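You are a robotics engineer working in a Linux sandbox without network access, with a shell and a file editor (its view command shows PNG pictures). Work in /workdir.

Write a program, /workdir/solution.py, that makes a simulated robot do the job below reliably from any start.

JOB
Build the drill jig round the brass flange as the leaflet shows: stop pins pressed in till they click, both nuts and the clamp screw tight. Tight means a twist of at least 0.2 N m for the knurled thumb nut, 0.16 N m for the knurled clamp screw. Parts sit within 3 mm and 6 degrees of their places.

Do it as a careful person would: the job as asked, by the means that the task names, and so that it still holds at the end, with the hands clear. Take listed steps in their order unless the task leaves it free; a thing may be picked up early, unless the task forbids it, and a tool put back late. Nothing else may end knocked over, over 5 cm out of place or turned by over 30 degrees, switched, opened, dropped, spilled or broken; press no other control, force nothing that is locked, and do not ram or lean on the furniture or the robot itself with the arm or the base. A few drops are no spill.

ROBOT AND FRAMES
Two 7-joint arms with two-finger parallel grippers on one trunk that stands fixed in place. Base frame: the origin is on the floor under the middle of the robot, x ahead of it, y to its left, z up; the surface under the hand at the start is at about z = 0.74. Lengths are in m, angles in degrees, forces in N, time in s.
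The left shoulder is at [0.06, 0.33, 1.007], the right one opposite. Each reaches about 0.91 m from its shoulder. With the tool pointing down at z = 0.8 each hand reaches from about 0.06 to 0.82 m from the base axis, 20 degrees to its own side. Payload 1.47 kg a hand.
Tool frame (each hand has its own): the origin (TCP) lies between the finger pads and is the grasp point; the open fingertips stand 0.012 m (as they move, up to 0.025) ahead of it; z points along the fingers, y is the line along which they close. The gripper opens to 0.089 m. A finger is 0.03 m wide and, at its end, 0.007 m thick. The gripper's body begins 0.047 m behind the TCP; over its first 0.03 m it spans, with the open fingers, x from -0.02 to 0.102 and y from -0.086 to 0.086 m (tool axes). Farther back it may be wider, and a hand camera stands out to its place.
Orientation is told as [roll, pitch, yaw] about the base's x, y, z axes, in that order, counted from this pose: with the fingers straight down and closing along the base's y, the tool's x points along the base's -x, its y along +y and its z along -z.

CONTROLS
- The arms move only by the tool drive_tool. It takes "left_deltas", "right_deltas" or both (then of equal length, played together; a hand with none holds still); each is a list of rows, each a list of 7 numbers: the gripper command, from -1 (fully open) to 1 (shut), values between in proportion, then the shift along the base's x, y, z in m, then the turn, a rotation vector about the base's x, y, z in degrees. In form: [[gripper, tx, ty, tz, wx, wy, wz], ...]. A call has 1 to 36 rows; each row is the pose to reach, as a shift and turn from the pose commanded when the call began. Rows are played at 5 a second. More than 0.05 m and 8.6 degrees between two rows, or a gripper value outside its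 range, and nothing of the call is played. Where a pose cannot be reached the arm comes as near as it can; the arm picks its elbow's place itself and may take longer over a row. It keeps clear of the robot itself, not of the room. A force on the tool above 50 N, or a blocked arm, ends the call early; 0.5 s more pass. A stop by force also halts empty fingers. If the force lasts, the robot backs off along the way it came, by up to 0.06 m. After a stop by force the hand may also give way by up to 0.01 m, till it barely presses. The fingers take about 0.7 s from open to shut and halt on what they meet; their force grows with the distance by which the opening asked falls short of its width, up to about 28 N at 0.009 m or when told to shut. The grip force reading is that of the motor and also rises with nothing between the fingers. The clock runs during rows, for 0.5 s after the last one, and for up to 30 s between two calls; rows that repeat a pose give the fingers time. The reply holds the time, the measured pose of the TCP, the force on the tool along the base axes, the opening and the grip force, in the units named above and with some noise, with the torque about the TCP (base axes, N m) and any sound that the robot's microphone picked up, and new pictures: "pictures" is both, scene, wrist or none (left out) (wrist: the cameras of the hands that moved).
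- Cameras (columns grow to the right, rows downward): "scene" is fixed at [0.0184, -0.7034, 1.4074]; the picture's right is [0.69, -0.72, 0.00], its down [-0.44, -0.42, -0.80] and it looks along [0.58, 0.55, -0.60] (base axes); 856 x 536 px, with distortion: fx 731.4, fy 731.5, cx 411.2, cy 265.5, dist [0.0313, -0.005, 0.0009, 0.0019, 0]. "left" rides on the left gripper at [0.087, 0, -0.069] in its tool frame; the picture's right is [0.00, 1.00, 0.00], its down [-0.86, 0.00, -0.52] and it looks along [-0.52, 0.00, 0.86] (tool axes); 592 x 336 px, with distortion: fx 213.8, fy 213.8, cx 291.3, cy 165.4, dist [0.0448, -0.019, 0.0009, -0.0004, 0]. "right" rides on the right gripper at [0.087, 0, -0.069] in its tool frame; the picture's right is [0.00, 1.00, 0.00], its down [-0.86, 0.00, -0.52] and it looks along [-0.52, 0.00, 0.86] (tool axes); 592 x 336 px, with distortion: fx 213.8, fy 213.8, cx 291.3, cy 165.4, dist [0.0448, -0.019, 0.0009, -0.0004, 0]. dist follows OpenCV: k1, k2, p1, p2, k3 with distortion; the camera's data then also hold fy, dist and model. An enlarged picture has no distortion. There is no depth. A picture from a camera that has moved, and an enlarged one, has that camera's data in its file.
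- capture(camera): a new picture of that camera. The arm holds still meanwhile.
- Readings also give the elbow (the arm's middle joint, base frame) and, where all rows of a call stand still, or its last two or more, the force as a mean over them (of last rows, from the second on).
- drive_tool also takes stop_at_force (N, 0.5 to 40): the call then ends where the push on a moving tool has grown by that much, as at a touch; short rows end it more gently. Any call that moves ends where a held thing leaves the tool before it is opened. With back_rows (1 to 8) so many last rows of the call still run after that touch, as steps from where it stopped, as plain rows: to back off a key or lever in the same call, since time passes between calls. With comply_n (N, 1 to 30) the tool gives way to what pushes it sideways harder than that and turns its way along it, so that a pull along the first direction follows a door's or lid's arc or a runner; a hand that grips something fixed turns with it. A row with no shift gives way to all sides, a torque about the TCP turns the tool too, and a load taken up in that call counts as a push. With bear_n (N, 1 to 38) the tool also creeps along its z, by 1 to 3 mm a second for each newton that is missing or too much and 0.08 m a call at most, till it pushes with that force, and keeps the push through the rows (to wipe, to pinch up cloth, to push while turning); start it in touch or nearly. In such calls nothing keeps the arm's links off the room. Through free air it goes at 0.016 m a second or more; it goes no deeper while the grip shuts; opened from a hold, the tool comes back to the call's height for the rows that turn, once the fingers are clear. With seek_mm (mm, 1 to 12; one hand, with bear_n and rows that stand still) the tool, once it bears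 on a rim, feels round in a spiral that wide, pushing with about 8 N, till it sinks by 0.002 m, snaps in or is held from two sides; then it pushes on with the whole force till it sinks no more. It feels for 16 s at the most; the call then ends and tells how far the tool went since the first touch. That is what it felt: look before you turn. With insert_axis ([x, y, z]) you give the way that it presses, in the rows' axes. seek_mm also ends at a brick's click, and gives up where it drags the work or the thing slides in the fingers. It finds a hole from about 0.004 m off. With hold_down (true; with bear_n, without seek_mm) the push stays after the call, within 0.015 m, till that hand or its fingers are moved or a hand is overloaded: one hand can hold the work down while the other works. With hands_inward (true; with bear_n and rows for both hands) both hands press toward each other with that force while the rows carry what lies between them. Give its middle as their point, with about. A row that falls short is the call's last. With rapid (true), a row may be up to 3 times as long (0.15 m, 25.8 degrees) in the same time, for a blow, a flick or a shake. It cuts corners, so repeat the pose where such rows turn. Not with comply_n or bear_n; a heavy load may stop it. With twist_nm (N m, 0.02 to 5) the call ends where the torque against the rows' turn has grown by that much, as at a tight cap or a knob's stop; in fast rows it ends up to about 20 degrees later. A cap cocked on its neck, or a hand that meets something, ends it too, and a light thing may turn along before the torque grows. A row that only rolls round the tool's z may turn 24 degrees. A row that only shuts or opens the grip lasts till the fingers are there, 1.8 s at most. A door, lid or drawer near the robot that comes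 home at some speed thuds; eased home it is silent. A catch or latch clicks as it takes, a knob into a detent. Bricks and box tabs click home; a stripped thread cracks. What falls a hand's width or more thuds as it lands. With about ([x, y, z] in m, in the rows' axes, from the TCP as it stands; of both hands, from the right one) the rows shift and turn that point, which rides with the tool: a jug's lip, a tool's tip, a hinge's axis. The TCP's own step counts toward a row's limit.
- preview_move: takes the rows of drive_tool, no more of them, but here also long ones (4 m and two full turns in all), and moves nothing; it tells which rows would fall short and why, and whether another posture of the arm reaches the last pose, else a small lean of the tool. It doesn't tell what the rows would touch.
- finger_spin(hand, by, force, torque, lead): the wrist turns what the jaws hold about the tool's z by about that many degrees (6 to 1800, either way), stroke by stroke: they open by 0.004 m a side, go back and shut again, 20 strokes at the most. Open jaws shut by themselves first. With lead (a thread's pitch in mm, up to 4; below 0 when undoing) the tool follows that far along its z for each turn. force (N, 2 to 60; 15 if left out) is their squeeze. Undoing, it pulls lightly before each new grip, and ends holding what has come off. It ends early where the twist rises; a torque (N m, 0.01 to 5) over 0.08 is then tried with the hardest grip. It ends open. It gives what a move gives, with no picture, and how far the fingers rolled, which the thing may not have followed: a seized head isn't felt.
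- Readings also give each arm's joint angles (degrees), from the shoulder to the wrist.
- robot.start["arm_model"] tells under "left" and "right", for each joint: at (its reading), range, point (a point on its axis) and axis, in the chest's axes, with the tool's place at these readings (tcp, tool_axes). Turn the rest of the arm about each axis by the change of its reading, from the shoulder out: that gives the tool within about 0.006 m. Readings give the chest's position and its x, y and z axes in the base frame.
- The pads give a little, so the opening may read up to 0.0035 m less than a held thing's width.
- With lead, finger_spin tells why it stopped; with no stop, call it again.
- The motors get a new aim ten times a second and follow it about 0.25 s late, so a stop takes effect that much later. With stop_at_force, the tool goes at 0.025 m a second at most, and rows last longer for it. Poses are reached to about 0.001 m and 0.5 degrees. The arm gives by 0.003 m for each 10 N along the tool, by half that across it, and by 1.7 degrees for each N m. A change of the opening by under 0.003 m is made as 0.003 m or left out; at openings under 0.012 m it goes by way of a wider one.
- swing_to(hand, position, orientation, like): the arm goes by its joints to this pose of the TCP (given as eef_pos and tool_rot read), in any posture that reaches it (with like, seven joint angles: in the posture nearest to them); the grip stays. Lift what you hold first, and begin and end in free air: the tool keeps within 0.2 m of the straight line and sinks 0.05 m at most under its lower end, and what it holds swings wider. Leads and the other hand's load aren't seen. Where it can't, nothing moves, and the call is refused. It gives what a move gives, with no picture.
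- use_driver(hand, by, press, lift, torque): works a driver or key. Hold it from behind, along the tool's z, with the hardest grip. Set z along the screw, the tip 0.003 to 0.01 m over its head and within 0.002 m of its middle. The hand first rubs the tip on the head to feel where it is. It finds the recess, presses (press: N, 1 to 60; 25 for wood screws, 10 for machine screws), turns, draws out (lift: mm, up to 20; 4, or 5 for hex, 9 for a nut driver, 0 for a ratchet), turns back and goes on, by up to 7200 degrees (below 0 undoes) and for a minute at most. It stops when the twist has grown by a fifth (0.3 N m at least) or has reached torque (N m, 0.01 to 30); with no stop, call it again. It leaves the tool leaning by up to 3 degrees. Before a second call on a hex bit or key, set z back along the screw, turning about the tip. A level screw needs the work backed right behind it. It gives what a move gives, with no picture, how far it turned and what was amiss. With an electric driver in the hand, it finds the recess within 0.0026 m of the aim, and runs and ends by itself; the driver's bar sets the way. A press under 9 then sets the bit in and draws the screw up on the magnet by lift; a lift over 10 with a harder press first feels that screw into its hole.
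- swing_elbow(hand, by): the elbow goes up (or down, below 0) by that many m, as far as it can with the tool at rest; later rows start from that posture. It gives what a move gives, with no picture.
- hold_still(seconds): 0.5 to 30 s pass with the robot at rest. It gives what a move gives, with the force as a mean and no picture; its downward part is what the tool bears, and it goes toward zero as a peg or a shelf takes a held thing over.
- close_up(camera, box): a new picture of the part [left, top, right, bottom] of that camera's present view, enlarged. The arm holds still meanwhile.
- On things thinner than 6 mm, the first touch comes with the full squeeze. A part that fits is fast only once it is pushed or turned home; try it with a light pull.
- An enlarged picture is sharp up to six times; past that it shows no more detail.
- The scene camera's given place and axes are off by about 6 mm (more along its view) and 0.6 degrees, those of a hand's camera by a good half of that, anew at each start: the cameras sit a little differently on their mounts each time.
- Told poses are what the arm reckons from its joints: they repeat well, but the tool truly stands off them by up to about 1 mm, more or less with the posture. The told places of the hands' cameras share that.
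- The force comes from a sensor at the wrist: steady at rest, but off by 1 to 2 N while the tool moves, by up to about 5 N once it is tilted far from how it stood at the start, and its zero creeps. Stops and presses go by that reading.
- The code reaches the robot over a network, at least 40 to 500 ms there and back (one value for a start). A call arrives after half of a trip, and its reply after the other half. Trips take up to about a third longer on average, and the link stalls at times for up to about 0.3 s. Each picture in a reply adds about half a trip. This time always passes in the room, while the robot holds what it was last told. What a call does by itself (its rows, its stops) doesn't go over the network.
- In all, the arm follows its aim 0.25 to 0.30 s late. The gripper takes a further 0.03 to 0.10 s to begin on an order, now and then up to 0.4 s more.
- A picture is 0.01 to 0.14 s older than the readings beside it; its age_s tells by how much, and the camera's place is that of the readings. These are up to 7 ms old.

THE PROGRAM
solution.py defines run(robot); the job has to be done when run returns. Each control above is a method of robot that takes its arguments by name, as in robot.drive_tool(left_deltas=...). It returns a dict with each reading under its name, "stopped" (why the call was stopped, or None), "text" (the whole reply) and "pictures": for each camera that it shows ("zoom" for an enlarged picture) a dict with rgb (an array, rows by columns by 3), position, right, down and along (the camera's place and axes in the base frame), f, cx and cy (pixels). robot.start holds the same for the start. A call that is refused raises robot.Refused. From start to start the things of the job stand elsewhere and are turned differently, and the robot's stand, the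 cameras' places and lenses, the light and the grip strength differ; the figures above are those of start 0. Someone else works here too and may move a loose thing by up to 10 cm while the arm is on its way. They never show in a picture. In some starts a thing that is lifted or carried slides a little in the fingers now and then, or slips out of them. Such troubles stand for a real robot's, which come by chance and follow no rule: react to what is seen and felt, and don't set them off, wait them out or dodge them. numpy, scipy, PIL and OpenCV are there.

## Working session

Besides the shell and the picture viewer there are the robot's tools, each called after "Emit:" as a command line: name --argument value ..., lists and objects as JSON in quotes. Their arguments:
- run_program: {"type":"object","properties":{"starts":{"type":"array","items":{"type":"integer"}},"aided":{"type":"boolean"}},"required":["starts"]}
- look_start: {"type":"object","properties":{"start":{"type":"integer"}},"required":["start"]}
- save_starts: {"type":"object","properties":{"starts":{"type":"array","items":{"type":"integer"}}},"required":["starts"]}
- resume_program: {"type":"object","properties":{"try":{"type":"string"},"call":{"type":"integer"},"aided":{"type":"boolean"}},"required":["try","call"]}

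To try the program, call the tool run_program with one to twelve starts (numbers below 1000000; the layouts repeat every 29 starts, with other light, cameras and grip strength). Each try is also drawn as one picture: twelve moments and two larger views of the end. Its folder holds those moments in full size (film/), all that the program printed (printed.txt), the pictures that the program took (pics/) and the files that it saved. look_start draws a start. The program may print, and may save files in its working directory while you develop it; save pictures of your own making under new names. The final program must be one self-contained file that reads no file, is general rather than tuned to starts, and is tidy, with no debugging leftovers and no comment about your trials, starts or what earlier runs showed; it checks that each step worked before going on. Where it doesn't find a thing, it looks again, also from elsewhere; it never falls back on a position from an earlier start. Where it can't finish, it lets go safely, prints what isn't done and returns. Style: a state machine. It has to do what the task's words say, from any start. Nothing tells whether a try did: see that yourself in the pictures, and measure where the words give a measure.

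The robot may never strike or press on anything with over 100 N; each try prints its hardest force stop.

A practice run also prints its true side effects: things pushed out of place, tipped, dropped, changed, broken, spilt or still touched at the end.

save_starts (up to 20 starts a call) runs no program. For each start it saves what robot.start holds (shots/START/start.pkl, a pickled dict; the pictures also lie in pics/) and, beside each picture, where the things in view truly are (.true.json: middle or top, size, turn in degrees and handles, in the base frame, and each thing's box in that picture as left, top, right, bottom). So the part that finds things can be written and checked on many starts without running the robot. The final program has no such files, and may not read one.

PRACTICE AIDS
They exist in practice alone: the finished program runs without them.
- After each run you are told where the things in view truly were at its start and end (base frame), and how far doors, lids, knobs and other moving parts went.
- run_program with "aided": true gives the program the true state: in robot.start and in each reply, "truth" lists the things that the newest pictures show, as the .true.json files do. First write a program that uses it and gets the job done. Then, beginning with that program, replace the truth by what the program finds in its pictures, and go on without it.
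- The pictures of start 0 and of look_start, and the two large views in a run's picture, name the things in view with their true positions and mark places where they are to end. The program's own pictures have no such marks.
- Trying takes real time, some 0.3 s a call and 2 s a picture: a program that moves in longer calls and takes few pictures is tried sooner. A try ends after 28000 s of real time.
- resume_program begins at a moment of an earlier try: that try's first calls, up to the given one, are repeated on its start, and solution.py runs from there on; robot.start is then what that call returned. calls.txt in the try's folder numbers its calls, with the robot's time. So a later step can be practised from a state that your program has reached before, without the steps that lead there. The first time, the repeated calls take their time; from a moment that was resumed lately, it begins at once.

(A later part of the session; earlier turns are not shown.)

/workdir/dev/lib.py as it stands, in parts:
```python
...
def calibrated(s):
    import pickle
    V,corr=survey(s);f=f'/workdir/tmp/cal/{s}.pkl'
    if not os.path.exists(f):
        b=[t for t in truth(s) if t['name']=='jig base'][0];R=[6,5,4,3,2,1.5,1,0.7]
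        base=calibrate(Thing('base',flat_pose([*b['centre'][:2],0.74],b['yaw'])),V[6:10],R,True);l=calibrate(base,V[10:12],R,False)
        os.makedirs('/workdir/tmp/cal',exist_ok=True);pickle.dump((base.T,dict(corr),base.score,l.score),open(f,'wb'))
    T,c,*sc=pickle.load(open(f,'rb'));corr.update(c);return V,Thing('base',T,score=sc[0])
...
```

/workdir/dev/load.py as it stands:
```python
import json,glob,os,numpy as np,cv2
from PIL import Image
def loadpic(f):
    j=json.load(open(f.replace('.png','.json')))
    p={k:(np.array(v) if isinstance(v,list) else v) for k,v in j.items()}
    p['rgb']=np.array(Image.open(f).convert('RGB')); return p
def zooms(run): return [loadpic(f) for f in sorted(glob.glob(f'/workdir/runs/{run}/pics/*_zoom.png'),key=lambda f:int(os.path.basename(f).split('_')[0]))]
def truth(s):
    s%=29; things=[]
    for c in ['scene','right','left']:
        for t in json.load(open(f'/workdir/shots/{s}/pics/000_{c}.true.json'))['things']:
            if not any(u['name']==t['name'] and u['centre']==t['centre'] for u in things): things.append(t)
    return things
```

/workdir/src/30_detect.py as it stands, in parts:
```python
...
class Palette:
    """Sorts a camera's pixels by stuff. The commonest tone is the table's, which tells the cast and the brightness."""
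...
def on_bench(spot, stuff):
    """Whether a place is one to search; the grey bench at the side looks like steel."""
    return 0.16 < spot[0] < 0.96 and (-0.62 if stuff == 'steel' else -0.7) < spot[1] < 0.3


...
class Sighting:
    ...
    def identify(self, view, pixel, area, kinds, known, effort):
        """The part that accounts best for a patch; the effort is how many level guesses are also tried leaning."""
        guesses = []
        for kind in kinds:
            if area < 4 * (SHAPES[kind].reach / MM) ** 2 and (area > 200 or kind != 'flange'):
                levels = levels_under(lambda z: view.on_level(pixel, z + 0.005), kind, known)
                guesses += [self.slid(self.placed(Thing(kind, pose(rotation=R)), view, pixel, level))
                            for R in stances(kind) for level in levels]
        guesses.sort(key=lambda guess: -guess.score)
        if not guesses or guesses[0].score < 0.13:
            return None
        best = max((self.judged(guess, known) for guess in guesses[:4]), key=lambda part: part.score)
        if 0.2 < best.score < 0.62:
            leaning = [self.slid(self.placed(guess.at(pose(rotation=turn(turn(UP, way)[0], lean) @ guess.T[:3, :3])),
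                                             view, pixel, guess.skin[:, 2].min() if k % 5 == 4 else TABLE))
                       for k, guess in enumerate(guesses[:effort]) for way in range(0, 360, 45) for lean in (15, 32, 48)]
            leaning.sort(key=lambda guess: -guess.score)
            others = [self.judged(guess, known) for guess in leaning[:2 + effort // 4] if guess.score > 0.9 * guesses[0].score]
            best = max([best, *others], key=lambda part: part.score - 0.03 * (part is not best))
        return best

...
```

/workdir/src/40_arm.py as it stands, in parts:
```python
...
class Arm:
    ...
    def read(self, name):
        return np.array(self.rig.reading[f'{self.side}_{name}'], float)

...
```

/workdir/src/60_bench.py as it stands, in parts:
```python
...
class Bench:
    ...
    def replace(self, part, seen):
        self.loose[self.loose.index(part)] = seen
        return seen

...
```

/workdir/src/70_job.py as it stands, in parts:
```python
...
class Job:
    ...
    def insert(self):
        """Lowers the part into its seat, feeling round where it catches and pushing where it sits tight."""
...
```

```bash
cd /workdir; sed -n 1,290p src/70_job.py
```

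```text
# ---------------------------------------------------------------- the job

PARKED = {'left': facing_down((0.30, 0.30, 0.98), 175), 'right': facing_down((0.32, -0.45, 0.98), 165)}
# Where the hands look over the bench from, as (x, y, yaw from the arm's bearing). The two sets take turns.
OUTLOOKS = [
    {'left': [(0.44, 0.21, -40), (0.63, 0.20, -100), (0.48, -0.16, -50)],
     'right': [(0.30, -0.48, 75), (0.62, -0.56, 130), (0.68, -0.36, 40), (0.63, -0.12, 75)]},
    {'left': [(0.67, 0.15, 35), (0.48, -0.02, 130), (0.31, -0.05, 45)],
     'right': [(0.32, -0.31, -40), (0.46, -0.43, -60), (0.68, -0.40, -40), (0.68, -0.15, -35)]},
]
# How far the arm gives for each newton that the tool pushes down with, and for each that pushes it sideways.
GIVE_DOWN, GIVE_OUT, GIVE_ACROSS = 0.6 * MM, 0.25 * MM, 0.5 * MM
SETBACKS_A_SEAT, SETBACKS_IN_ALL = 9, 45


def between_pads(load, grip):
    """A held part's pose in the tool, set square and midway between the pads."""
    closing = load.T[:3, :3] @ grip.T[:3, 1]
    T = nudged(load.T, np.concatenate([np.zeros(3), np.cross(closing, Y_AXIS)]), load.middle)
    return load.at(shifted(T, (0, -load.middle[1], 0)))


def slid_poses(arm):
    """The axes of a hand's grip (level, closing, upward), and poses to which its load may have slid."""
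    axes = frame(arm.tool[:3, 1], UP)[:, [1, 2, 0]]
    slides = itertools.product((-4, 0, 4), (4, 0, -4, -8, -13), (-24, -12, 0, 12, 24))
    return axes, [nudged(arm.held.T, [*(axes @ (aside, 0, rise) * MM), *(np.radians(degrees) * axes[:, 1])], arm.tool[:3, 3])
                  for aside, rise, degrees in slides]


class Job:
    """The state machine. Each state is a method that returns the next one."""

    def __init__(self, robot):
        self.rig, self.bench = Rig(robot), Bench()
        self.left, self.right = self.rig.left, self.rig.right
        self.todo, self.setbacks, self.all_setbacks = list(SEATS), 0, 0
        self.sighting, self.surveys, self.calibrated = None, 0, False
        self.stale, self.suspect = True, None
        self.errand = self.wanted = self.placed = self.heading = self.tare = None
        self.secured = False

    @property
    def seat(self):
        return self.todo[0]

    @property
    def seat_pose(self):
        return self.bench.pose_of(self.seat)

    def other(self, arm):
        return self.left if arm is self.right else self.right

    def step(self, state):
        """Runs a state. Trouble leads to recovery, and to the end if that fails again and again."""
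        try:
            return state()
        except Trouble as trouble:
            self.note_setback(trouble)
            self.stale, self.suspect = True, self.suspect if trouble.place is None else trouble.place
            return self.recover if self.setbacks < SETBACKS_A_SEAT + 4 else self.abandon

    def note_setback(self, reason):
        print(f'{self.seat.name}: {reason}')
        self.setbacks, self.all_setbacks = self.setbacks + 1, self.all_setbacks + 1

    @property
    def exhausted(self):
        return self.setbacks > SETBACKS_A_SEAT or self.all_setbacks > SETBACKS_IN_ALL

    # ------------------------------------------------------------ moves

    def expect(self, arm, stopped=None):
        """Raises if a move was cut short or the hand has lost its load."""
        if arm.has_lost_load:
            raise Trouble(f'the {arm.load.kind} has slipped from the fingers', arm.tool[:3, 3])
        if stopped:
            raise Trouble(f'the {arm.side} hand was stopped: {stopped}', arm.tool[:3, 3])

    def swing_round(self, arm, goal):
        """Lifts the hand high above the bench and swings the arm into its usual posture for a goal."""
        here = arm.aim
        arm.slide(raised(here, max(0.0, 0.92 - here[2, 3])), 0.03)
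        arm.slide(pose((min(here[0, 3], 0.5), here[1, 3], 1.0), here[:3, :3]), 0.04)
        if arm.tool[2, 3] < 0.97:
            raise Trouble(f'the {arm.side} hand would not rise')
        spots = [pose((x, goal[1, 3], 1.0), goal[:3, :3]) for x in (0.45, 0.38, 0.52, 0.3)]
        arm.swing(next((T for T in spots if arm.chain.solve(T) is not None), PARKED[arm.side]))
        self.expect(arm)

    def travel(self, arm, goal, opening=None):
        """Takes the hand to a pose, changing the arm's posture first if the way is beyond its joints."""
        arm.asked = arm.asked if opening is None else opening
        for swung in (False, True):
            rows = route(arm, goal, self.bench.obstacles(), max(arm.opening, arm.asked))
            if arm.can_drive(rows):
                return self.expect(arm, arm.drive(rows + [goal]))
            log('swing round', arm.side)
            if not swung:
                self.swing_round(arm, goal)
        raise Trouble(f'the {arm.side} arm would not get there')

    def park(self, arm):
        if np.linalg.norm(arm.aim[:3, 3] - PARKED[arm.side][:3, 3]) > 0.02:
            self.travel(arm, PARKED[arm.side])

    def take(self, arm, part, grip, view, belief, blockers):
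        """Goes in from the standoff, measures the part from there as well, and closes on it."""
        tool = part.T @ grip.T
        arm.asked = grip.opening
        self.expect(arm, arm.drive(between(arm.aim, backed(tool, 0.04), 0.02) + [backed(tool, 0.04)] * 2))
        stopped = arm.slide(tool, 0.005, stop_at_force=5)
        self.expect(arm, stopped if np.linalg.norm(arm.tool[:3, 3] - tool[:3, 3]) > 0.002 else None)
        if stopped:
            arm.drive([backed(arm.aim, 0.7 * MM)])
        close = arm.zoom(part.skin, 0.006)
        seen = fit(part, [view, close], FINE, belief, blockers)
        log('stereo', departure(seen.T, part.T, seen.shape), seen.score, view=close if seen.score < 0.6 else None, things=[seen])
        part = seen if seen.score > 0.75 * part.score else part
        arm.grip(SHUT)
        if not -0.004 < arm.opening - grip.width < 0.002:
            raise Trouble(f'the fingers have not closed on the {part.kind} as they should', part.middle)
        arm.load, arm.pinch = between_pads(part.at(inverse(arm.tool) @ part.T), grip), grip

    def let_go(self, arm, play=0.007):
        arm.load = None
        arm.grip(min(FULL_OPENING, arm.opening + play))

    def lower(self, arm, tool, force):
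        """Lowers the hand, slowly at first and at last, till it touches or is a little below a pose."""
        rows = between(arm.aim, raised(arm.aim, -0.006), 0.0015)
        rows += between(rows[-1], raised(tool, 0.004), 0.005) if rows[-1][2, 3] > tool[2, 3] + 0.005 else []
        rows += between(rows[-1], raised(tool, -0.003), 0.0015) if rows[-1][2, 3] > tool[2, 3] - 0.003 else []
        arm.drive(rows, stop_at_force=force, free=False)
        self.expect(arm)
        return arm.tool[2, 3] - tool[2, 3]

    def push(self, place, force, circle=0.0):
        """One step toward pushing down with a force, allowing for the arm's give, so the tool stays over its place."""
        arm = self.right
        felt, out = arm.force - self.tare, unit([*(place[:2] - arm.chain.shoulder[:2]), 0])
        more = float(np.clip(force - felt[2], -40, 7))
        astray = (arm.tool[:3, 3] - place - GIVE_ACROSS * felt) * (1, 1, 0)
        goal = shifted(arm.aim, -more * (GIVE_DOWN * UP + GIVE_OUT * out) - 0.8 * astray)
        rows = between(arm.aim, goal, 0.002)
        if circle:
            rows += [shifted(goal, circle * turn(UP, degrees)[0]) for degrees in range(0, 400, 50)]
        self.expect(arm, arm.drive(rows + [goal], free=False))
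        log('push', force, circle, arm.force - self.tare, arm.tool[:3, 3] - place)

    def ease_off(self, place):
        arm = self.right
        arm.drive(between(arm.aim, pose([*place[:2], arm.tool[2, 3]], arm.aim[:3, :3]), 0.004), free=False)

    def leave_in_seat(self, play=0.007):
        self.placed = self.right.held
        self.bench.loose.append(self.placed)
        self.let_go(self.right, play)

    def seated_tool(self):
        """The pose of the right tool that puts its load in the seat, turned like the heading."""
        seat, load = self.seat_pose, self.right.load
        if load.shape.round:
            seat = pose(seat[:3, 3], frame(seat[:3, 2], self.heading @ load.T[:3, 0]))
        elif (self.heading @ load.T[:3, 0]) @ seat[:3, 0] < 0:
            seat = seat @ flat_pose((0, 0, 0), 180)
        return seat @ inverse(load.T)

    def choose_heading(self):
        """Turns the hand so that it has room at the seat and, for a thread, a long stroke ahead of it."""
        arm, choices = self.right, []
        for yaw in range(0, 360, 15):
            self.heading = facing_down((0, 0, 0), yaw_of(self.bench.base.T) + yaw)[:3, :3]
            tool = self.seated_tool()
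            cost = strain(arm, tool)
            if cost is not None:
                hand = hand_at(raised(tool, 0.003), min(FULL_OPENING, arm.pinch.width + 0.007))
                room = gap(hand.skin, self.bench.obstacles(), 0.004) / MM
                cost = (arm.chain.solve(tool)[6] + 160) / 100 if self.seat.kind in TIGHT else cost
                choices += [(cost - room, yaw, self.heading)] if room > -1 else []
        if not choices:
            raise Trouble(f'the {arm.load.kind} cannot be fitted as it is held', self.seat_pose[:3, 3])
        self.heading = min(choices, key=lambda choice: choice[:2])[2]

    def look_at_load(self, arm, view):
        """Measures how the load sits in the hand. Tells whether it was seen."""
        held, (axes, guesses) = arm.held, slid_poses(arm)
        seen = best_fit(held, [view], leeway((0.3, 0.15, 2.5), (0.3, 3, 0.3), axes),
                        guesses, leeway((2, 0.15, 3), (0.5, 6, 0.5), axes))
        log('load', held.kind, departure(seen.T, held.T, held.shape), seen.score, view=view, things=[seen])
        if seen.score > 0.45:
            arm.load = between_pads(seen.at(inverse(arm.tool) @ seen.T), arm.pinch)
        return seen.score > 0.45

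    def call_of(self, part):
        """The state that a part at the seat calls for; None if it is not in the seat."""
        aside, height, degrees = self.bench.offset(part, self.seat)
        if part.score < 0.35 or aside > 2.5 * MM or degrees > 5 or height < -4 * MM:
            return None
        if height < 3.5 * MM if self.secured else height < 2.2 * MM and part.kind not in ('pin', *TIGHT):
            return self.accept
        if part.kind in TIGHT:
            return self.tighten if height < self.seat.entry + 1.5 * MM else None
        return self.press if part.kind in PUSH_FITS and height < self.seat.entry - 2 * MM else None

    # ------------------------------------------------------------ states: finding things

    def prepare(self):
        for arm in (self.left, self.right):
            arm.swing(PARKED[arm.side])
        return self.survey

    def survey(self):
        """Looks over the whole bench, and more closely at a place where something went amiss."""
        views, outlooks = [], OUTLOOKS[self.surveys % len(OUTLOOKS)]
        self.surveys += 1
        for arm in (self.left, self.right):
            stands = [facing_down((x, y, 1.05), arm.chain.bearing((x, y)) + yaw) for x, y, yaw in outlooks[arm.side]]
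            if self.calibrated and self.suspect is not None and (self.suspect[1] > 0.02) == (arm is self.left):
                stands += stands_near(arm, self.suspect, 0.03)[::int(np.sign(outlooks[arm.side][-1][2]))]
            self.park(self.other(arm))
            for stand in stands:
                self.travel(arm, stand, FULL_OPENING)
                views.append(arm.overview())
        self.sighting = Sighting(views)
        self.bench.locate_base(self.sighting)
        return self.take_stock if self.calibrated else self.calibrate

    def calibrate(self):
        """Finds how both cameras sit on their mounts, from views of the base."""
        base = self.bench.base
        around = [facing_down((*base.middle[:2], 0.885), self.right.chain.bearing(base.middle) + yaw)
                  for yaw in (60, 140, 220, 300)]
        for arm, stands in ((self.right, around), (self.left, stands_near(self.left, base.middle, 0.12))):
            self.park(self.other(arm))
            views = []
            for stand in stands:
                self.travel(arm, stand)
                views.append(arm.zoom(base.skin, 0.012))
            far = [view for view in self.sighting.views if view.side == arm.side and view.sees(base)]
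            base = calibrate(base, views, (6, 5, 4, 3, 2, 1.5, 1, 0.7), arm is self.right)
            base = calibrate(base, views + far, (4, 3, 2, 1.5, 1, 0.7), arm is self.right)
            scores = [fit(base, [view], FINE, leeway(0.5, 0.2)).score for view in views]
            log('calibrated', arm.side, departure(self.rig.corrections[arm.side], np.eye(4), SHAPES['washer']), np.round(scores, 2), view=views[-1], things=[base])
            if min(scores) < 0.35:
                self.rig.corrections.update(left=np.eye(4), right=np.eye(4))
                raise Trouble('the views of the base do not agree')
        self.bench.base, self.calibrated = base, True
        return self.take_stock

    def take_stock(self):
        self.bench.locate_parts(self.sighting, self.todo)
        self.sighting, self.stale, self.suspect = None, False, None
        return self.choose

    def choose(self):
        """Picks the part for the next seat and the way to bring it on."""
        if not self.todo or self.exhausted:
            return self.finish
        if self.stale:
            return self.survey
        parts = [part for part in self.bench.loose if part.kind == self.seat.kind]
        self.placed = next((part for part in parts if self.call_of(part)), None)
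        if self.placed:
            return self.revisit
        for planner in (direct_errand, giving_errand, relay_errand):
            errands = [(planner(self.rig, part, self.bench.obstacles(part)), part) for part in parts]
            errands = [entry for entry in errands if entry[0]]
            if errands:
                self.errand, self.wanted = min(errands, key=lambda entry: entry[0].cost)
                log(planner.__name__, self.errand.arm.side, round(self.errand.cost, 1), self.wanted.middle, round(angle(self.errand.part.axis, UP)))
                return self.fetch
        self.bench.doubts += [part.middle for part in parts]
        raise Trouble(f'no {self.seat.kind} is to be had', parts[0].middle if parts else None)

    # ------------------------------------------------------------ states: carrying

    def fetch(self):
        """Goes to the part, makes sure of its place, takes it and lifts it."""
        arm, part, grip = self.errand.arm, self.errand.part, self.errand.grip
        others, standoff = self.bench.obstacles(self.wanted), backed(part.T @ grip.T, STANDOFF)
        wide = min(FULL_OPENING, grip.width + 0.04)
        self.park(self.other(arm))
        self.travel(arm, standoff, wide if gap(hand_at(standoff, wide).skin, others, 0.004) > 0.003 else grip.opening)
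        view = arm.zoom(part.skin, 0.012)
        at_rest = turn_between(part.T, resting(part, (0, 0), TABLE, 0).T) < 0.5
        belief = leeway((4, 4, 0.4), (0.7, 0.7, 8)) if at_rest else leeway((3, 3, 1), (3, 3, 5))
        guesses = [shifted(part.T, (x * MM, y * MM, 0)) for x, y in itertools.product((-8, -4, 0, 4, 8), repeat=2)]
        seen = best_fit(part, [view], belief, guesses, belief, others)
```

```bash
cd /workdir; sed -n 290,545p src/70_job.py; cat dev/harness.py dev/res.sh dev/lib.py dev/t_seq.py dev/t_parts.py
```

```text
        seen = best_fit(part, [view], belief, guesses, belief, others)
        log('part', at_rest, departure(seen.T, part.T, seen.shape), seen.score, view=view, things=[seen])
        doubted = any(np.linalg.norm(part.middle - spot) < 0.015 for spot in self.bench.doubts)
        if seen.score < (0.38 if doubted else 0.5):
            self.bench.doubts.append(part.middle)
            raise Trouble(f'the {part.kind} is not where it was', part.middle)
        self.wanted = self.bench.replace(self.wanted, seen)
        if np.linalg.norm(seen.middle - part.middle) > 0.003 and not trial(arm, seen, grip, others):
            self.note_setback(f'the {part.kind} needs another grip')
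            return self.choose
        self.take(arm, seen, grip, view, belief, others)
        self.bench.loose.remove(seen)
        self.expect(arm, arm.slide(raised(arm.aim, 0.025), 0.005, stop_at_force=14))
        return self.set_down if self.errand.spot is not None else self.hand_over if self.errand.taking else self.bring

    def set_down(self):
        """Puts a load on a free spot of the table."""
        arm, spot = self.errand.arm, self.errand.spot
        self.travel(arm, raised(spot @ inverse(arm.load.T), 0.045))
        self.look_at_load(arm, arm.zoom(arm.held.skin, 0.012))
        tool = spot @ inverse(arm.load.T)
        if turn_between(arm.aim, tool) > 2 and gap(hand_at(tool, arm.opening).skin, [], 0.001) < 0:
            tool = raised(arm.aim, TABLE - arm.held.skin[:, 2].min())
        self.expect(arm, arm.slide(raised(tool, 0.035)))
        if all(self.lower(arm, tool, force) > 0.007 for force in (2.5, 4)):
            raise Trouble('something is in the way on the table', spot[:3, 3])
        self.bench.loose.append(resting(arm.held, arm.held.middle[:2], TABLE, 0))
        self.let_go(arm, 0.012)
        self.setbacks += 1
        self.expect(arm, arm.slide(backed(arm.aim, 0.04)))
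        return self.choose

    def hand_over(self):
        """Passes the part from the left hand to the right one, which takes it from its top."""
        giver, taker, grip = self.left, self.right, self.errand.taking
        self.travel(giver, self.errand.meeting @ inverse(giver.load.T))
        self.travel(taker, backed(giver.held.T @ grip.T, STANDOFF), min(FULL_OPENING, grip.width + 0.03))
        self.expect(giver)
        view = taker.zoom(giver.held.skin, 0.014)
        seen = best_fit(giver.held, [view], leeway(2, 3), slid_poses(giver)[1], leeway(2, 6), [giver.hand])
        log('given', departure(seen.T, giver.held.T, seen.shape), seen.score, view=view, things=[seen])
        if seen.score < 0.45:
            raise Trouble(f'the {seen.kind} does not sit in the left hand as it should')
        self.take(taker, seen, grip, view, leeway(2, 2), [giver.hand])
        self.let_go(giver, 0.012)
        self.expect(giver, giver.slide(backed(giver.aim, 0.07)))
        self.park(giver)
        self.expect(taker)
        return self.bring

    def bring(self):
        """Lines the part up over its seat: first from above the studs, then close to it till nothing changes."""
        arm = self.right
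        self.choose_heading()
        tool = self.seated_tool()
        self.travel(arm, raised(tool, max(self.seat.entry + 0.025, TABLE + 0.09 - self.seat_pose[2, 3])))
        for _ in range(4):
            before, held = arm.load.T, arm.held
            views = [arm.zoom(np.vstack([held.skin, self.seat_pose[:3, 3] + self.seat.entry * UP]), 0.01)]
            if not self.look_at_load(arm, views[0]):
                raise Trouble(f'the {held.kind} does not sit in the hand as it should')
            self.bench.measure_jig(views + [arm.zoom(self.bench.base.skin)], self.seat, [arm.held])
            if turn_between(before, arm.load.T) > 7:
                return self.try_again(f'the {held.kind} has turned in the fingers')
            tool = raised(self.seated_tool(), self.seat.entry + 0.006)
            if np.linalg.norm(tool[:3, 3] - arm.aim[:3, 3]) < 0.002 and turn_between(arm.aim, tool) < 2.5:
                break
            over = raised(tool, max(0.0, arm.aim[2, 3] - tool[2, 3]))
            self.expect(arm, arm.drive(between(arm.aim, over, 0.008) + between(over, tool, 0.012) + [tool]))
        return self.insert

    def try_again(self, reason):
        """Lifts the part clear for another go at its seat; every third setback has it put down and taken anew."""
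        if self.setbacks % 3 == 2:
            raise Trouble(reason, self.seat_pose[:3, 3])
        self.note_setback(reason)
        arm = self.right
        clear = self.seat_pose[2, 3] + self.seat.entry + 0.015 - arm.held.T[2, 3]
        self.expect(arm, arm.slide(raised(arm.aim, max(clear, 0.003)), 0.005, stop_at_force=14))
        return self.bring

    # ------------------------------------------------------------ states: fitting

    def insert(self):
        """Lowers the part into its seat, feeling round where it catches and pushing where it sits tight."""
        arm, seat, tool = self.right, self.seat, self.seated_tool()
        place, engaged = tool[:3, 3], seat.entry - 0.0025
        self.expect(arm, arm.drive(between(arm.aim, raised(tool, seat.entry + 0.002), 0.002)))
        self.tare, clicks = arm.force, self.rig.clicks
        if seat.kind in TIGHT:
            return self.start_thread
        far_enough = {'pin': 0.006, 'washer': 0.002}.get(seat.kind, 0.0012)
        for attempt in range(4):
            height = self.lower(arm, tool, 3)
            log('down', height, arm.force - self.tare, arm.tool[:3, 3] - place)
            if height < (engaged if seat.kind == 'pin' and attempt else far_enough):
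                break
            self.push(place, 5, circle=(0.0012 if height < engaged else 0.0016) + 0.0004 * attempt)
            self.ease_off(place if arm.tool[2, 3] - place[2] > height - 0.001 else arm.tool[:3, 3])
        if 0.002 < arm.tool[2, 3] - place[2] < engaged:
            for force in (7, 13, 15):
                self.push(place, force)
            self.ease_off(arm.tool[:3, 3])
        if arm.tool[2, 3] - place[2] > (engaged if seat.kind in PUSH_FITS else 0.0026):
            return self.try_again(f'the {seat.kind} would not go in')
        self.secured = seat.kind == 'pin' and self.rig.clicks > clicks
        self.leave_in_seat()
        return self.check

    def press(self):
        """Presses the part home with the shut fingertips."""
        arm, clicks = self.right, self.rig.clicks
        top = self.seat_pose[:3, 3] + self.placed.shape.high[2] * UP
        tool = pose(top + fingertip(0) * UP, frame(-UP, arm.aim[:3, 0]))
        place, height = tool[:3, 3], max(0.0, self.bench.offset(self.placed, self.seat)[1])
        arm.grip(SHUT)
        self.expect(arm, arm.drive(between(arm.aim, raised(tool, height + 0.007), 0.015) + [raised(tool, height + 0.005)]))
        self.tare = arm.force
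        arm.slide(raised(tool, -0.002), 0.0015, stop_at_force=2.5, free=False)
        for step in range(9):
            if self.rig.clicks > clicks or arm.tool[2, 3] - place[2] < (-0.003 if self.seat.kind == 'pin' else 0.0005):
                break
            self.push(place, 42, circle=0.0006 * (step > 6))
        height, force = arm.tool[2, 3] - place[2], (arm.force - self.tare)[2]
        self.secured = self.rig.clicks > clicks or (abs(height) < 0.0012 and force > 30)
        self.ease_off(place)
        self.placed = self.bench.replace(self.placed, self.placed.at(raised(self.seat_pose, max(height, 0.0))))
        self.setbacks += 1
        return self.check

    def start_thread(self):
        """Sets a nut or the screw on its thread, turns it on under a light push and tries it with a pull."""
        arm, tool = self.right, self.seated_tool()
        arm.drive(between(arm.aim, tool, 0.001), stop_at_force=2.5, free=False)
        log('touch', arm.tool[:3, 3] - tool[:3, 3], arm.force - self.tare)
        for attempt in range(3):
            self.push(tool[:3, 3], 3, circle=0.0008 + 0.0007 * attempt)
            if arm.tool[2, 3] - tool[2, 3] < min(0.0085, self.seat.entry - 0.0006):
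                break
        if arm.tool[2, 3] - tool[2, 3] > 0.01:
            return self.try_again(f'the {self.seat.kind} has not met its thread')
        axis, start = arm.held.middle, arm.aim
        rows = [nudged(start, [0, 0, -PITCH * MM * degrees / 360, 0, 0, -np.radians(degrees)], axis)
                for degrees in np.arange(0, max(155 - arm.joints[6], 1), 8.4)]
        self.expect(arm, arm.drive(rows, free=False))
        log('turned', arm.joints[6], arm.tool[:3, 3] - tool[:3, 3], arm.force - self.tare, arm.read('moment'))
        here = arm.aim
        if not arm.slide(raised(here, 0.008), 0.001, stop_at_force=5, free=False):
            return self.try_again(f'the {self.seat.kind} has not caught its thread')
        self.expect(arm)
        arm.slide(raised(here, 0.001), 0.002, free=False)
        self.leave_in_seat(0.008)
        return self.tighten

    def tighten(self):
        """Spins a nut or the screw down with the fingers till the twist rises to its torque."""
        arm, grip = self.right, fitting_grips(self.seat.kind)[0]
        self.bench.measure_jig([arm.zoom(self.bench.base.skin)], self.seat, [self.placed])
        tool = pose([*self.seat_pose[:2, 3], self.placed.T[2, 3] + grip.T[2, 3]], frame(-UP, arm.aim[:3, 0]))
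        arm.asked = grip.width + 0.008
        self.expect(arm, arm.drive(between(arm.aim, tool, 0.005) + [tool], stop_at_force=6))
        self.setbacks += 1
        for _ in range(4):
            reply = self.rig.call('finger_spin', hand='right', by=1800, lead=PITCH, torque=TIGHT[self.seat.kind])
            arm.forget_aim()
            arm.asked, height = arm.opening, arm.tool[2, 3] - grip.T[2, 3] - self.seat_pose[2, 3]
            log('spun', reply['fingers rolled'], reply['stopped'], height)
            if reply['stopped'] or height < -0.002:
                break
        self.secured = 'torque asked for' in (reply['stopped'] or '')
        self.placed = self.bench.replace(self.placed, self.placed.at(raised(self.seat_pose, max(height, 0.0))))
        return self.check

    def revisit(self):
        """Brings the hand over a part that has been found in its seat."""
        errand = direct_errand(self.rig, self.placed, self.bench.obstacles(self.placed))
        if not errand:
            return self.accept if self.call_of(self.placed) == self.accept else self.finish
        self.park(self.left)
        self.travel(self.right, backed(errand.part.T @ errand.grip.T, STANDOFF), errand.grip.opening)
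        self.placed = self.bench.replace(self.placed, errand.part)
        return self.check

    def check(self):
        """Looks whether the part sits in its seat, from a second side if that isn't plain."""
        arm, views = self.right, []
        seat = pose(self.seat_pose[:3, 3], frame(UP, self.placed.T[:3, 0]))
        expected = self.placed.at(raised(seat, max(0.0, self.placed.T[2, 3] - seat[2, 3])))
        guesses = [raised(seat, lift) for lift in np.arange(0, self.seat.entry + MM, 3 * MM)]
        clear = raised(arm.aim, 0.02)
        stand = raised(clear, max(0.0, max(expected.skin[:, 2].max() + 0.065, TABLE + 0.105) - clear[2, 3]))
        self.expect(arm, arm.drive(between(arm.aim, clear, 0.007) + between(clear, stand, 0.02)))
        arm.asked = FULL_OPENING
        for yaw in (0, 80 * np.sign(arm.joints[6])):
            stand = pose(stand[:3, 3], turn(UP, yaw) @ stand[:3, :3])
            self.expect(arm, arm.drive(between(arm.aim, stand, 0.02) + [stand]))
            views.append(arm.zoom(expected.skin, 0.02))
            belief = leeway((0.5, 0.5, 2), (1, 1, 3)) if len(views) == 1 else leeway(2, 3)
            if len(views) > 1:
                self.bench.measure_jig([arm.zoom(self.bench.base.skin)], self.seat, [expected])
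            seen = best_fit(expected, views, belief, guesses, belief, self.bench.jig)
            state = self.call_of(seen)
            log('seated', np.array(self.bench.offset(seen, self.seat)) * (1000, 1000, 1), seen.score, self.secured, view=views[-1], things=[seen])
            if seen.score > 0.5 and (state == self.accept or state and not self.secured):
                break
        self.placed = self.bench.replace(self.placed, seen)
        if state is None or self.exhausted and state != self.accept:
            raise Trouble(f'the {seen.kind} is not in its seat', seen.middle)
        return state

    def accept(self):
        self.bench.mount(self.placed, self.todo.pop(0))
        self.setbacks, self.secured = 0, False
        return self.choose

    # ------------------------------------------------------------ states: setbacks and the end

    def recover(self):
        """Frees both hands. A load is put aside, so that the bench can be looked over anew."""
        for arm in (self.right, self.left):
            if arm.has_lost_load or (arm is self.left and self.right.load):
                arm.load = None
        for arm in sorted((self.left, self.right), key=lambda arm: arm.load is not None):
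            low = arm.tool[2, 3] < 0.95
            if low and (not arm.load or arm.slide(raised(arm.aim, 0.02), 0.004, stop_at_force=14)):
                self.let_go(arm, 0.01)
                arm.slide(backed(arm.aim, 0.05), 0.01)
            if arm.load:
                self.park(self.other(arm))
                self.errand = aside_errand(arm, self.bench.obstacles(), self.setbacks)
                return self.set_down
        return self.choose

    def abandon(self):
        """Lowers whatever is still held till it touches, and lets go of it."""
        for arm in (self.left, self.right):
            with contextlib.suppress(Trouble):
                if arm.load:
                    arm.slide(raised(arm.aim, TABLE - arm.held.skin[:, 2].min()), 0.005, stop_at_force=3)
                    self.let_go(arm, 0.012)
                    arm.slide(backed(arm.aim, 0.05))
        return self.finish

    def finish(self):
        for arm in (self.left, self.right):
            with contextlib.suppress(Trouble):
                self.park(arm)
        print('Not done: ' + ', '.join(seat.name for seat in self.todo) if self.todo else 'The jig is built.')
        return None


def run(robot):
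    job = Job(robot)
    state = job.prepare
    while state:
        state = job.step(state)
# runs the production modules with logging; state is pickled at each state change so that runs can be resumed
import lib
from lib import *
import pickle,traceback
class Dev:
    n=0;job=None
def fmt(a):
    if isinstance(a,np.ndarray):
        if a.shape==(6,): return str(np.r_[a[:3]*1000,np.degrees(a[3:])].round(1).tolist())
        if np.abs(a).max()<0.03: return str((a*1000).round(1).tolist())+'mm'
        return str(a.round(4 if np.abs(a).max()<1.3 and a.shape==(3,) and a[2]>0.7 else 2).tolist())
    if isinstance(a,(float,np.floating)): return '%.1fmm'%(a*1000) if abs(a)<0.08 else '%.2f'%a
    return str(a)
def log(*a,view=None,things=()):
    tag=''
    if view is not None:
        tag='o%03d'%Dev.n;Image.fromarray(overlay(view,things,blockers=things,gamma=0.7)).save(tag+'.jpg',quality=90);Dev.n+=1
    print('  ',*[fmt(x) for x in a],tag)
lib.log=log
class Spy:
    def __init__(s,robot): s.r=robot;s.start=robot.start;s.Refused=robot.Refused;s.t0=time.time();s.limit=3600;s.n=0;s.f=open('moves.txt','w',buffering=1)
    def __getattr__(s,name):
        def f(**k):
            if time.time()-s.t0>s.limit: raise KeyboardInterrupt('guard')
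            r=getattr(s.r,name)(**k);s.n+=1
            h='left' if 'left_deltas' in k or k.get('hand')=='left' or k.get('camera')=='left' else 'right'
            extra=[l for l in r['text'].split('\n') if not l.startswith(('left_','right_','chest','clock','left joints','right joints'))]
            if name=='close_up': s.f.write(f'{s.n} close_up {h}\n');return r
            s.f.write(f"{s.n} {name} {h} {len(k.get(h+'_deltas',[]))} { {a:b for a,b in k.items() if 'deltas' not in a and a not in('pictures','like')} } "+(' '.join(str(r[h+x]) for x in('_eef_pos','_tool_rot','_ft_force','_moment','_gripper_width','_joint angles'))+f" t={r['clock']}" if 'clock' in r and h+'_eef_pos' in r else '')+f' {extra}\n')
            if any('heard' in l for l in extra): print('   !',s.n,[l for l in extra if 'heard' in l])
            return r
        return f
def drive(robot,first=None,resume=None,stop=None,real=1500,states=260,patch=None):
    sys.stdout=open('log.txt','w',buffering=1)
    spy=Spy(robot);spy.limit=real+200
    if resume:
        job,name,spy.n=pickle.load(open(resume,'rb'));job.rig.robot=spy;state=getattr(job,name)
        if patch: state=patch(job) or state
    else:
        job=lib.Job(spy);state=first(job) if first else job.survey
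    os.makedirs('st',exist_ok=True)
    t0=time.time();seen={}
    try:
        while state:
            key=(len(job.todo),state.__name__);seen[key]=seen.get(key,0)+1;states-=1
            if time.time()-t0>real or states<0 or seen[key]>6: print('GUARD');break
            print(state.__name__,spy.n,'t=%.0f'%job.rig.reading['clock'],job.todo[0].name if job.todo else '')
            job.rig.robot=None;rd=job.rig.reading;job.rig.reading={k:v for k,v in rd.items() if k!='pictures'}
            pickle.dump((job,state.__name__,spy.n),open(f'st/{spy.n}.pkl','wb'));job.rig.robot=spy
            if stop and stop(job,state): break
            state=job.step(state) if hasattr(job,'step') else state()
    except BaseException: traceback.print_exc(file=sys.stdout)
    print('end',spy.n,'cpu %.0f real %.0f'%(time.process_time(),time.time()-t0))
    return job
#!/bin/bash
# usage: res.sh run N  -> writes a solution.py that resumes from runs/run/st/N.pkl
cat > /workdir/solution.py <<F
import sys; sys.path.insert(0,'/workdir/dev')
from oracle0 import *
def run(robot):
    drive(robot,resume='/workdir/runs/$1/st/$2.pkl'$3)
F
# loads the production modules into one namespace, plus offline helpers
import os,sys,glob,time
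os.environ.setdefault('OMP_NUM_THREADS','1');os.environ.setdefault('OPENBLAS_NUM_THREADS','1')
sys.path.insert(0,'/workdir/dev')
for _f in sorted(glob.glob('/workdir/src/*.py')): exec(compile(open(_f).read(),_f,'exec'))
from load import loadpic,zooms,truth
from PIL import Image
np.set_printoptions(precision=3,suppress=True,linewidth=170)
TOLD={'right':pose([0.08642,0.00057,-0.0689],np.array([[0,1,0],[-0.85598,0,-0.51702],[-0.51702,0,0.85598]]).T),'left':pose([0.08635,-0.00075,-0.06872],np.array([[0,1,0],[-0.85598,0,-0.51702],[-0.51702,0,0.85598]]).T)}
def offview(p,corr,side,w=0.089):
    v=View(p,corr,side,None);v.hand=hand_at(v.told@inverse(TOLD[side]),w);return v
def survey(s):
    run=os.path.basename([d for d in glob.glob(f'/workdir/runs/01[0-9]_start{s}')+glob.glob(f'/workdir/runs/sv_start{s}') if len(glob.glob(d+'/pics/*_zoom.png'))==32][-1])
    corr={'left':np.eye(4),'right':np.eye(4)}
    sides=['right']*2+['left']*2+['right']*6+['left']*4;Z=zooms(run)
    return [offview(p,corr,sd) for p,sd in zip([stitched(Z[k:k+4]) for k in range(0,24,4)]+Z[24:],sides)],corr
def overlay(v,things,s=1,blockers=(),box=None,col=(0,255,0),gamma=1):
    im=(255*(v.rgb/255.)**gamma).astype(np.uint8)
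    im=cv2.resize(im,None,fx=s,fy=s,interpolation=cv2.INTER_CUBIC if s>=1 else cv2.INTER_AREA)
    for t in things:
        for u in v.outline(t,[b for b in blockers if b is not t])[1]: cv2.circle(im,tuple(np.round(((u+.5)*s-.5)*16).astype(int).tolist()),8,col,-1,cv2.LINE_AA,4)
    return im
def sheet(ims,f='/workdir/tmp/a.png',cols=3):
    ims=list(ims);h=max(i.shape[0] for i in ims);w=max(i.shape[1] for i in ims)
    ims=[np.pad(i,((0,h-i.shape[0]),(0,w-i.shape[1]),(0,0))) for i in ims]
    while len(ims)%cols: ims.append(ims[0]*0)
    Image.fromarray(np.vstack([np.hstack(ims[i:i+cols]) for i in range(0,len(ims),cols)])).save(f)
def cs(c): return np.r_[c[:3,3]*1000,np.degrees(rotvec(c[:3,:3]))].round(2)
def calibrated(s):
    import pickle
    V,corr=survey(s);f=f'/workdir/tmp/cal/{s}.pkl'
    if not os.path.exists(f):
        b=[t for t in truth(s) if t['name']=='jig base'][0];R=[6,5,4,3,2,1.5,1,0.7]
        base=calibrate(Thing('base',flat_pose([*b['centre'][:2],0.74],b['yaw'])),V[6:10],R,True);l=calibrate(base,V[10:12],R,False)
        os.makedirs('/workdir/tmp/cal',exist_ok=True);pickle.dump((base.T,dict(corr),base.score,l.score),open(f,'wb'))
    T,c,*sc=pickle.load(open(f,'rb'));corr.update(c);return V,Thing('base',T,score=sc[0])
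def mosaic(V,z=0.75,x=(0.25,0.97),y=(0.33,-0.67),step=0.001):
    X,Y=np.meshgrid(np.arange(*x,step),np.arange(*y,-step));P=np.stack([X,Y,0*X+z],-1)
    out=np.zeros(X.shape+(3,),np.uint8);best=np.zeros(X.shape)+9
    for v in V:
        uv=v.project(P).astype(np.float32);d=np.linalg.norm(P-v.camera[:3,3],axis=2);m=v.holds(uv,1)&(d<best)
        out[m]=cv2.remap(v.rgb,uv,None,1)[m];best[m]=d[m]
    return out
import lib
from lib import *
from t_parts import scene
import pickle,types
lib.log=lambda *a,**k:None
for s in map(int,sys.argv[1:]):
    t=time.time();job=Job(types.SimpleNamespace(start=pickle.load(open(f'/workdir/shots/{s}/start.pkl','rb'))));B=job.bench
    sc=scene(s);B.base=sc[0];B.fixtures=[x for x in sc if x.kind in('low tray','high tray','rack','leaflet','rest')];B.loose=[x for x in sc[1:] if x not in B.fixtures]
    job.stale=False;out=[]
    for arm in(job.left,job.right):
        for T in stands_near(arm,B.base.middle,0.12 if arm is job.left else 0.03):
            if arm.chain.solve(T) is None: out.append('NEAR?'+arm.side)
    while job.todo:
        tag=job.seat.kind[:3]+':';n=0
        try:
            while True:
                job.choose();e=job.errand;B.loose.remove(job.wanted);n+=1
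                if e.spot is None or n>4: break
                tag+='r'+e.arm.side[0].upper()+'%.0f '%(e.cost-8);B.loose.append(e.part.at(e.spot))
            g=e.taking or e.grip;tag+='g%.0f'%(e.cost-3) if e.taking else 'd%.0f'%e.cost
            job.right.load=e.part.at(inverse(g.T));job.right.pinch=g;job.choose_heading()
            tool=job.seated_tool();room=gap(hand_at(raised(tool,.003),min(.089,g.width+.007)).skin,B.obstacles(),.004)/MM
            if room<1.4: tag+='(room %.1f)'%room
            if job.seat.kind in TIGHT: tag+='j%.0f'%job.right.chain.solve(tool)[6]
        except Trouble as x:
            tag+=' !!'+str(x)+str([(p.middle.round(3).tolist(),round(angle(p.axis,UP))) for p in B.loose if p.kind==job.seat.kind])
        p=Thing(job.seat.kind,job.seat_pose);B.loose.append(p);B.mount(p,job.todo.pop(0));job.right.load=None
        if not tag.endswith((':d0',':d1')): out.append(tag)
    print(s,' | '.join(out),round(time.time()-t),flush=True)
import lib
from lib import *
import pickle
NAMES={'rest bar':'bar','spacer pillar':'pillar','thick washer':'washer','centre spigot':'spigot','brass flange':'flange','clamp pad':'pad','drill bush':'bush','stop pin':'pin','knurled thumb nut':'nut','knurled clamp screw':'screw'}
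WANT=dict(bar=2,spigot=1,pin=2,flange=1,pad=1,pillar=2,washer=2,nut=2,bush=4,screw=1)
def scene(s):
    return [Thing(k,T,score=sc) for k,T,sc in pickle.load(open(f'/workdir/tmp/cal/scene{s}.pkl','rb'))]
if __name__=='__main__':
  for s in map(int,sys.argv[1:]):
    LOG=open(f'/workdir/tmp/cal/parts{s}.log','w')
    lib.log=lambda *a,**k:print(*[np.round(x,3) if isinstance(x,(float,np.floating,np.ndarray)) else x for x in a],file=LOG,flush=True)
    V,b=calibrated(s);R=(4,3,2,1.5,1,0.7);t=time.time()
    b=calibrate(b,V[6:10]+[v for v in V[:6] if v.side=='right' and v.sees(b)],R,True)
    calibrate(b,V[10:12]+[v for v in V[:6] if v.side=='left' and v.sees(b)],R,False)
    S=Sighting(V[:6]);F=S.find_fixtures();pl=S.find_plate(F);F+=[Thing('rest',pl.T)]
    parts=S.find_parts([k for k,n in WANT.items() for _ in range(n)],[b,pl]+F)
    pickle.dump([(p.kind,p.T,p.score) for p in parts],open(f'/workdir/tmp/cal/parts{s}.pkl','wb'))
    pickle.dump([(p.kind,p.T,p.score) for p in [b]+F+[pl]+parts],open(f'/workdir/tmp/cal/scene{s}.pkl','wb'))
    miss={k:n-sum(p.kind==k for p in parts) for k,n in WANT.items()};bad=[]
    for tr in truth(s):
        k=NAMES.get(tr['name'])
        if k:
            d=min([np.linalg.norm((p.middle-tr['centre'])) for p in parts if p.kind==k],default=9)
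            if d>0.002: bad.append((k,np.round(tr['centre'],3).tolist(),round(d*1000)))
    print(s,[f.kind[0] for f in F],'missing',{k:n for k,n in miss.items() if n},'bad',bad,'low',[(p.kind,round(float(p.score),2)) for p in parts+[pl] if p.score<0.55],round(time.time()-t),flush=True)
```

```bash
cd /workdir; (timeout 3000 python dev/t_seq.py $(seq 0 25) 27 28 > tmp/seq.log 2>&1 &); cat dev/t_show.py; cat tmp/cal/parts26.log | cut -c1-150 | head -70; python - <<'E'
import sys;sys.path.insert(0,'dev')
from lib import *
print([(t['name'],np.round(t['centre'],3).tolist()) for t in truth(26)])
V,b=calibrated(26)
for side in('left','right'):
    P=Palette([v for v in V[:6] if v.side==side]);print(side,P.table,np.round(P.wood,2))
E
```

```text
# t_show.py layout:x,y ... -> crops of the survey views round a spot, with the parts found there
import lib
from lib import *
import pickle
def crops(s,p,parts,n=4,half=0.04,size=260):
    V,b=calibrated(s);out=[]
    for v in sorted(V[:6],key=lambda v:np.linalg.norm(v.camera[:3,3]-p)):
        c=v.project(p)
        if v.holds(c,-5) and len(out)<n:
            k=size/(2*half*v.scale(p));M=np.array([[k,0,size/2-k*c[0]],[0,k,size/2-k*c[1]]])
            im=cv2.warpAffine((255*(v.rgb/255.)**0.75).astype(np.uint8),M,(size,size),flags=cv2.INTER_CUBIC)
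            for t in parts:
                if np.linalg.norm(t.middle-p)<0.08:
                    for u in v.outline(t)[1][::2]: cv2.circle(im,tuple(np.round((M@[*u,1])*16).astype(int).tolist()),6,(0,255,0),-1,cv2.LINE_AA,4)
            cv2.putText(im,f'{s} v{V.index(v)}',(3,14),0,0.45,(255,255,0));out.append(im)
    return out+[np.zeros((size,size,3),np.uint8)]*(n-len(out))
if __name__=='__main__':
    ims=[]
    for a in sys.argv[1:]:
        s,xy=a.split(':');s=int(s);xy=[float(v) for v in xy.split(',')]
        parts=[Thing(k,T) for k,T,_ in pickle.load(open(f'/workdir/tmp/cal/parts{s}.pkl','rb'))]
        ims+=crops(s,np.array([*xy[:2],0.755]),parts,3,xy[2] if len(xy)>2 else 0.035)
    sheet(ims,cols=6)
blob red 446.219 [ 0.676 -0.121  0.755] ('pin', np.float64(0.7), array([ 0.685, -0.114,  0.746]))
blob red 433.604 [0.715 0.124 0.755] ('pin', np.float64(0.66), array([0.718, 0.131, 0.748]))
blob black 610.149 [ 0.629 -0.264  0.755] ('bush', np.float64(0.76), array([ 0.626, -0.262,  0.754]))
blob black 604.324 [ 0.656 -0.176  0.755] ('bush', np.float64(0.78), array([ 0.654, -0.173,  0.754]))
blob black 601.989 [ 0.723 -0.482  0.755] None
blob black 487.912 [ 0.38  -0.225  0.755] ('bush', np.float64(0.84), array([ 0.379, -0.226,  0.753]))
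blob black 481.004 [ 0.778 -0.46   0.755] ('bush', np.float64(0.7), array([ 0.773, -0.45 ,  0.755]))
blob black 293.554 [ 0.342 -0.673  0.755] ('bush', np.float64(0.22), array([ 0.33 , -0.673,  0.749]))
blob black 260.082 [ 0.325 -0.566  0.755] ('bush', np.float64(0.23), array([ 0.335, -0.558,  0.749]))
blob black 164.161 [ 0.661 -0.47   0.755] None
blob black 135.68 [0.502 0.018 0.755] ('bush', np.float64(0.09), array([0.499, 0.017, 0.755]))
blob black 134.147 [ 0.667 -0.347  0.755] None
blob black 118.791 [ 0.726 -0.347  0.755] None
blob black 112.372 [ 0.609 -0.483  0.755] ('bush', np.float64(0.1), array([ 0.607, -0.472,  0.747]))
blob brass 4085.341 [0.497 0.017 0.755] ('flange', np.float64(0.18), array([0.498, 0.022, 0.751]))
blob brass 583.334 [ 0.951 -0.425  0.755] ('flange', np.float64(0.32), array([ 0.944, -0.438,  0.767]))
blob brass 359.657 [ 0.565 -0.346  0.755] ('washer', np.float64(0.69), array([ 0.552, -0.352,  0.774]))
blob brass 353.821 [ 0.565 -0.41   0.755] ('washer', np.float64(0.69), array([ 0.552, -0.412,  0.774]))
blob brass 199.339 [ 0.738 -0.448  0.755] None
blob brass 148.218 [ 0.689 -0.205  0.755] ('screw', np.float64(0.32), array([ 0.689, -0.216,  0.75 ]))
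blob brass 109.094 [ 0.687 -0.219  0.755] ('screw', np.float64(0.77), array([ 0.686, -0.221,  0.754]))
blob brass 108.973 [ 0.586 -0.15   0.755] None
blob brass 98.621 [ 0.7   -0.447  0.755] None
blob brass 84.422 [ 0.758 -0.097  0.755] None
blob brass 76.481 [ 0.802 -0.446  0.755] None
blob brass 64.92 [0.69  0.157 0.755] None
blob brass 53.166 [ 0.599 -0.26   0.755] None
blob brass 51.779 [ 0.771 -0.466  0.755] None
blob brass 45.739 [ 0.736 -0.094  0.755] None
blob steel 779.715 [0.713 0.078 0.755] ('pad', np.float64(0.44), array([0.714, 0.078, 0.749]))
blob steel 772.336 [ 0.61  -0.365  0.755] ('nut', np.float64(0.65), array([ 0.609, -0.351,  0.773]))
blob steel 767.261 [ 0.61  -0.43   0.755] ('nut', np.float64(0.79), array([ 0.609, -0.411,  0.773]))
blob steel 459.667 [0.565 0.122 0.755] ('bar', np.float64(0.69), array([0.564, 0.122, 0.748]))
blob steel 442.755 [ 0.419 -0.143  0.755] ('spigot', np.float64(0.52), array([ 0.416, -0.135,  0.755]))
blob steel 393.935 [ 0.641 -0.108  0.755] ('bar', np.float64(0.69), array([ 0.642, -0.108,  0.747]))
blob steel 333.033 [0.67  0.05  0.755] ('pillar', np.float64(0.71), array([0.661, 0.023, 0.779]))
blob steel 328.952 [0.62  0.115 0.755] ('pillar', np.float64(0.67), array([0.617, 0.115, 0.76 ]))
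blob steel 107.861 [ 0.419 -0.126  0.755] ('spigot', np.float64(0.52), array([ 0.416, -0.135,  0.755]))
blob steel 73.341 [0.701 0.078 0.755] ('nut', np.float64(0.25), array([0.71 , 0.077, 0.748]))
blob brass 4085.341 [0.497 0.017 0.755] ('flange', np.float64(0.18), array([0.498, 0.022, 0.751]))
blob brass 583.334 [ 0.951 -0.425  0.755] ('flange', np.float64(0.32), array([ 0.944, -0.438,  0.767]))
blob brass 571.363 [ 0.502 -0.25   0.755] None
blob brass 532.328 [ 0.492 -0.161  0.755] ('flange', np.float64(0.09), array([ 0.484, -0.191,  0.769]))
blob brass 328.817 [ 0.495 -0.192  0.755] ('flange', np.float64(0.06), array([ 0.486, -0.177,  0.77 ]))
blob brass 216.221 [ 0.584 -0.144  0.755] None
blob brass 206.126 [ 0.738 -0.448  0.755] None
blob brass 145.09 [ 0.689 -0.205  0.755] None
blob brass 116.077 [ 0.505 -0.274  0.755] None
blob brass 100.881 [ 0.759 -0.097  0.755] None
blob brass 98.896 [ 0.489 -0.138  0.755] None
blob brass 98.621 [ 0.7   -0.447  0.755] None
blob brass 83.448 [ 0.801 -0.446  0.755] None
blob brass 78.403 [ 0.484 -0.227  0.755] None
blob brass 68.106 [ 0.771 -0.465  0.755] None
blob brass 66.021 [ 0.569 -0.287  0.755] None
blob brass 64.92 [0.69  0.157 0.755] None
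blob brass 53.277 [ 0.729 -0.266  0.755] None
blob brass 53.166 [ 0.599 -0.26   0.755] None
blob brass 45.739 [ 0.736 -0.094  0.755] None
blob steel 779.715 [0.713 0.078 0.755] ('pad', np.float64(0.44), array([0.714, 0.078, 0.749]))
blob steel 180.868 [ 0.626 -0.256  0.755] None
blob steel 135.705 [ 0.654 -0.165  0.755] None
blob steel 73.341 [0.701 0.078 0.755] ('pad', np.float64(0.35), array([0.713, 0.077, 0.746]))
[('jig base', [0.537, -0.205, 0.78]), ('rest bar', [0.565, 0.121, 0.748]), ('spacer pillar', [0.617, 0.114, 0.76]), ('thick washer', [0.551, -0.353, 0.774]), ('rest bar', [0.641, -0.109, 0.748]), ('spacer pillar', [0.661, 0.022, 0.778]), ('thick washer', [0.551, -0.413, 0.774]), ('centre spigot', [0.416, -0.135, 0.755]), ('brass flange', [0.497, 0.022, 0.76]), ('clamp pad', [0.714, 0.077, 0.747]), ('drill bush', [0.654, -0.174, 0.754]), ('drill bush', [0.626, -0.264, 0.754]), ('drill bush', [0.378, -0.227, 0.754]), ('drill bush', [0.772, -0.452, 0.755]), ('bush plate', [0.745, -0.183, 0.761]), ('stop pin', [0.719, 0.131, 0.746])]
left [ 0.163 -0.374  4.82 ] [ 0.   -0.04 -0.1  -0.16 -0.24 -0.3  -0.34 -0.44 -0.54 -0.64]
right [ 0.434 -0.552  4.852] [ 0.   -0.05 -0.11 -0.19 -0.29 -0.36 -0.39 -0.39 -0.39 -0.39]
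```

```bash
cd /workdir; python - <<'E'
import re
f='src/30_detect.py';s=open(f).read()
s=s.replace("return 0.16 < spot[0] < 0.96 and","return 0.16 < spot[0] < 0.93 and")
s=s.replace("        if 0.2 < best.score < 0.62:\n","        if (0.2 if area < 1500 else 0) < best.score < 0.62:\n")
open(f,'w').write(s)
E
timeout 500 python dev/t_parts.py 26 21; cat tmp/seq.log
```

```text
26 ['l', 'h', 'r', 'l', 'l', 'r'] missing {} bad [('bush', [0.772, -0.452, 0.755], 2)] low [('spigot', 0.52), ('pad', 0.44), ('flange', 0.38)] 55
21 ['h', 'l', 'r', 'l', 'l', 'r'] missing {} bad [] low [] 34
0 bar:rR5 d0 | spi:rR1 g5 !!the spigot cannot be fitted as it is held[] | pin:g2 | pin:rL3 g2 | nut:d0j-146 | nut:d0j-146 | bus:d0(room 1.0) | bus:rR2 g2(room 1.0) | scr:rR3 g3j-154 23
1 bar:rL2 d0 | bar:rR3 d0 | spi:rL2 d0 !!the spigot cannot be fitted as it is held[] | pin:rR1 g2 | pin: !!no pin is to be had[([0.811, -0.025, 0.746], 90)] | pad:rL2 d0 | nut:d0j-152 | nut:d0j-154 | bus:d0(room 1.0) | bus:d0(room 0.9) | scr:rR2 g2j-146 21
2 bar:d2 | spi:rL1 g5 !!the spigot cannot be fitted as it is held[] | pin:rR2 g2 | pin:rR4 g2 | pad:rL1 d0 | nut:d0j-152 | nut:d0j-152 | bus:d0(room 1.0) | bus:d0(room 1.0) | scr: !!no screw is to be had[([0.656, -0.401, 0.754], 90)] 17
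3 bar:rR2 d0 | spi:rR3 g5 !!the spigot cannot be fitted as it is held[] | pin:rR1 g2 | pin:rR3 g2 | pad:rL2 d0 | nut:d0j-146 | nut:d0j-146 | bus:d0(room 1.0) | bus:d0(room 1.0) | scr:rR3 g2j-154 20
```

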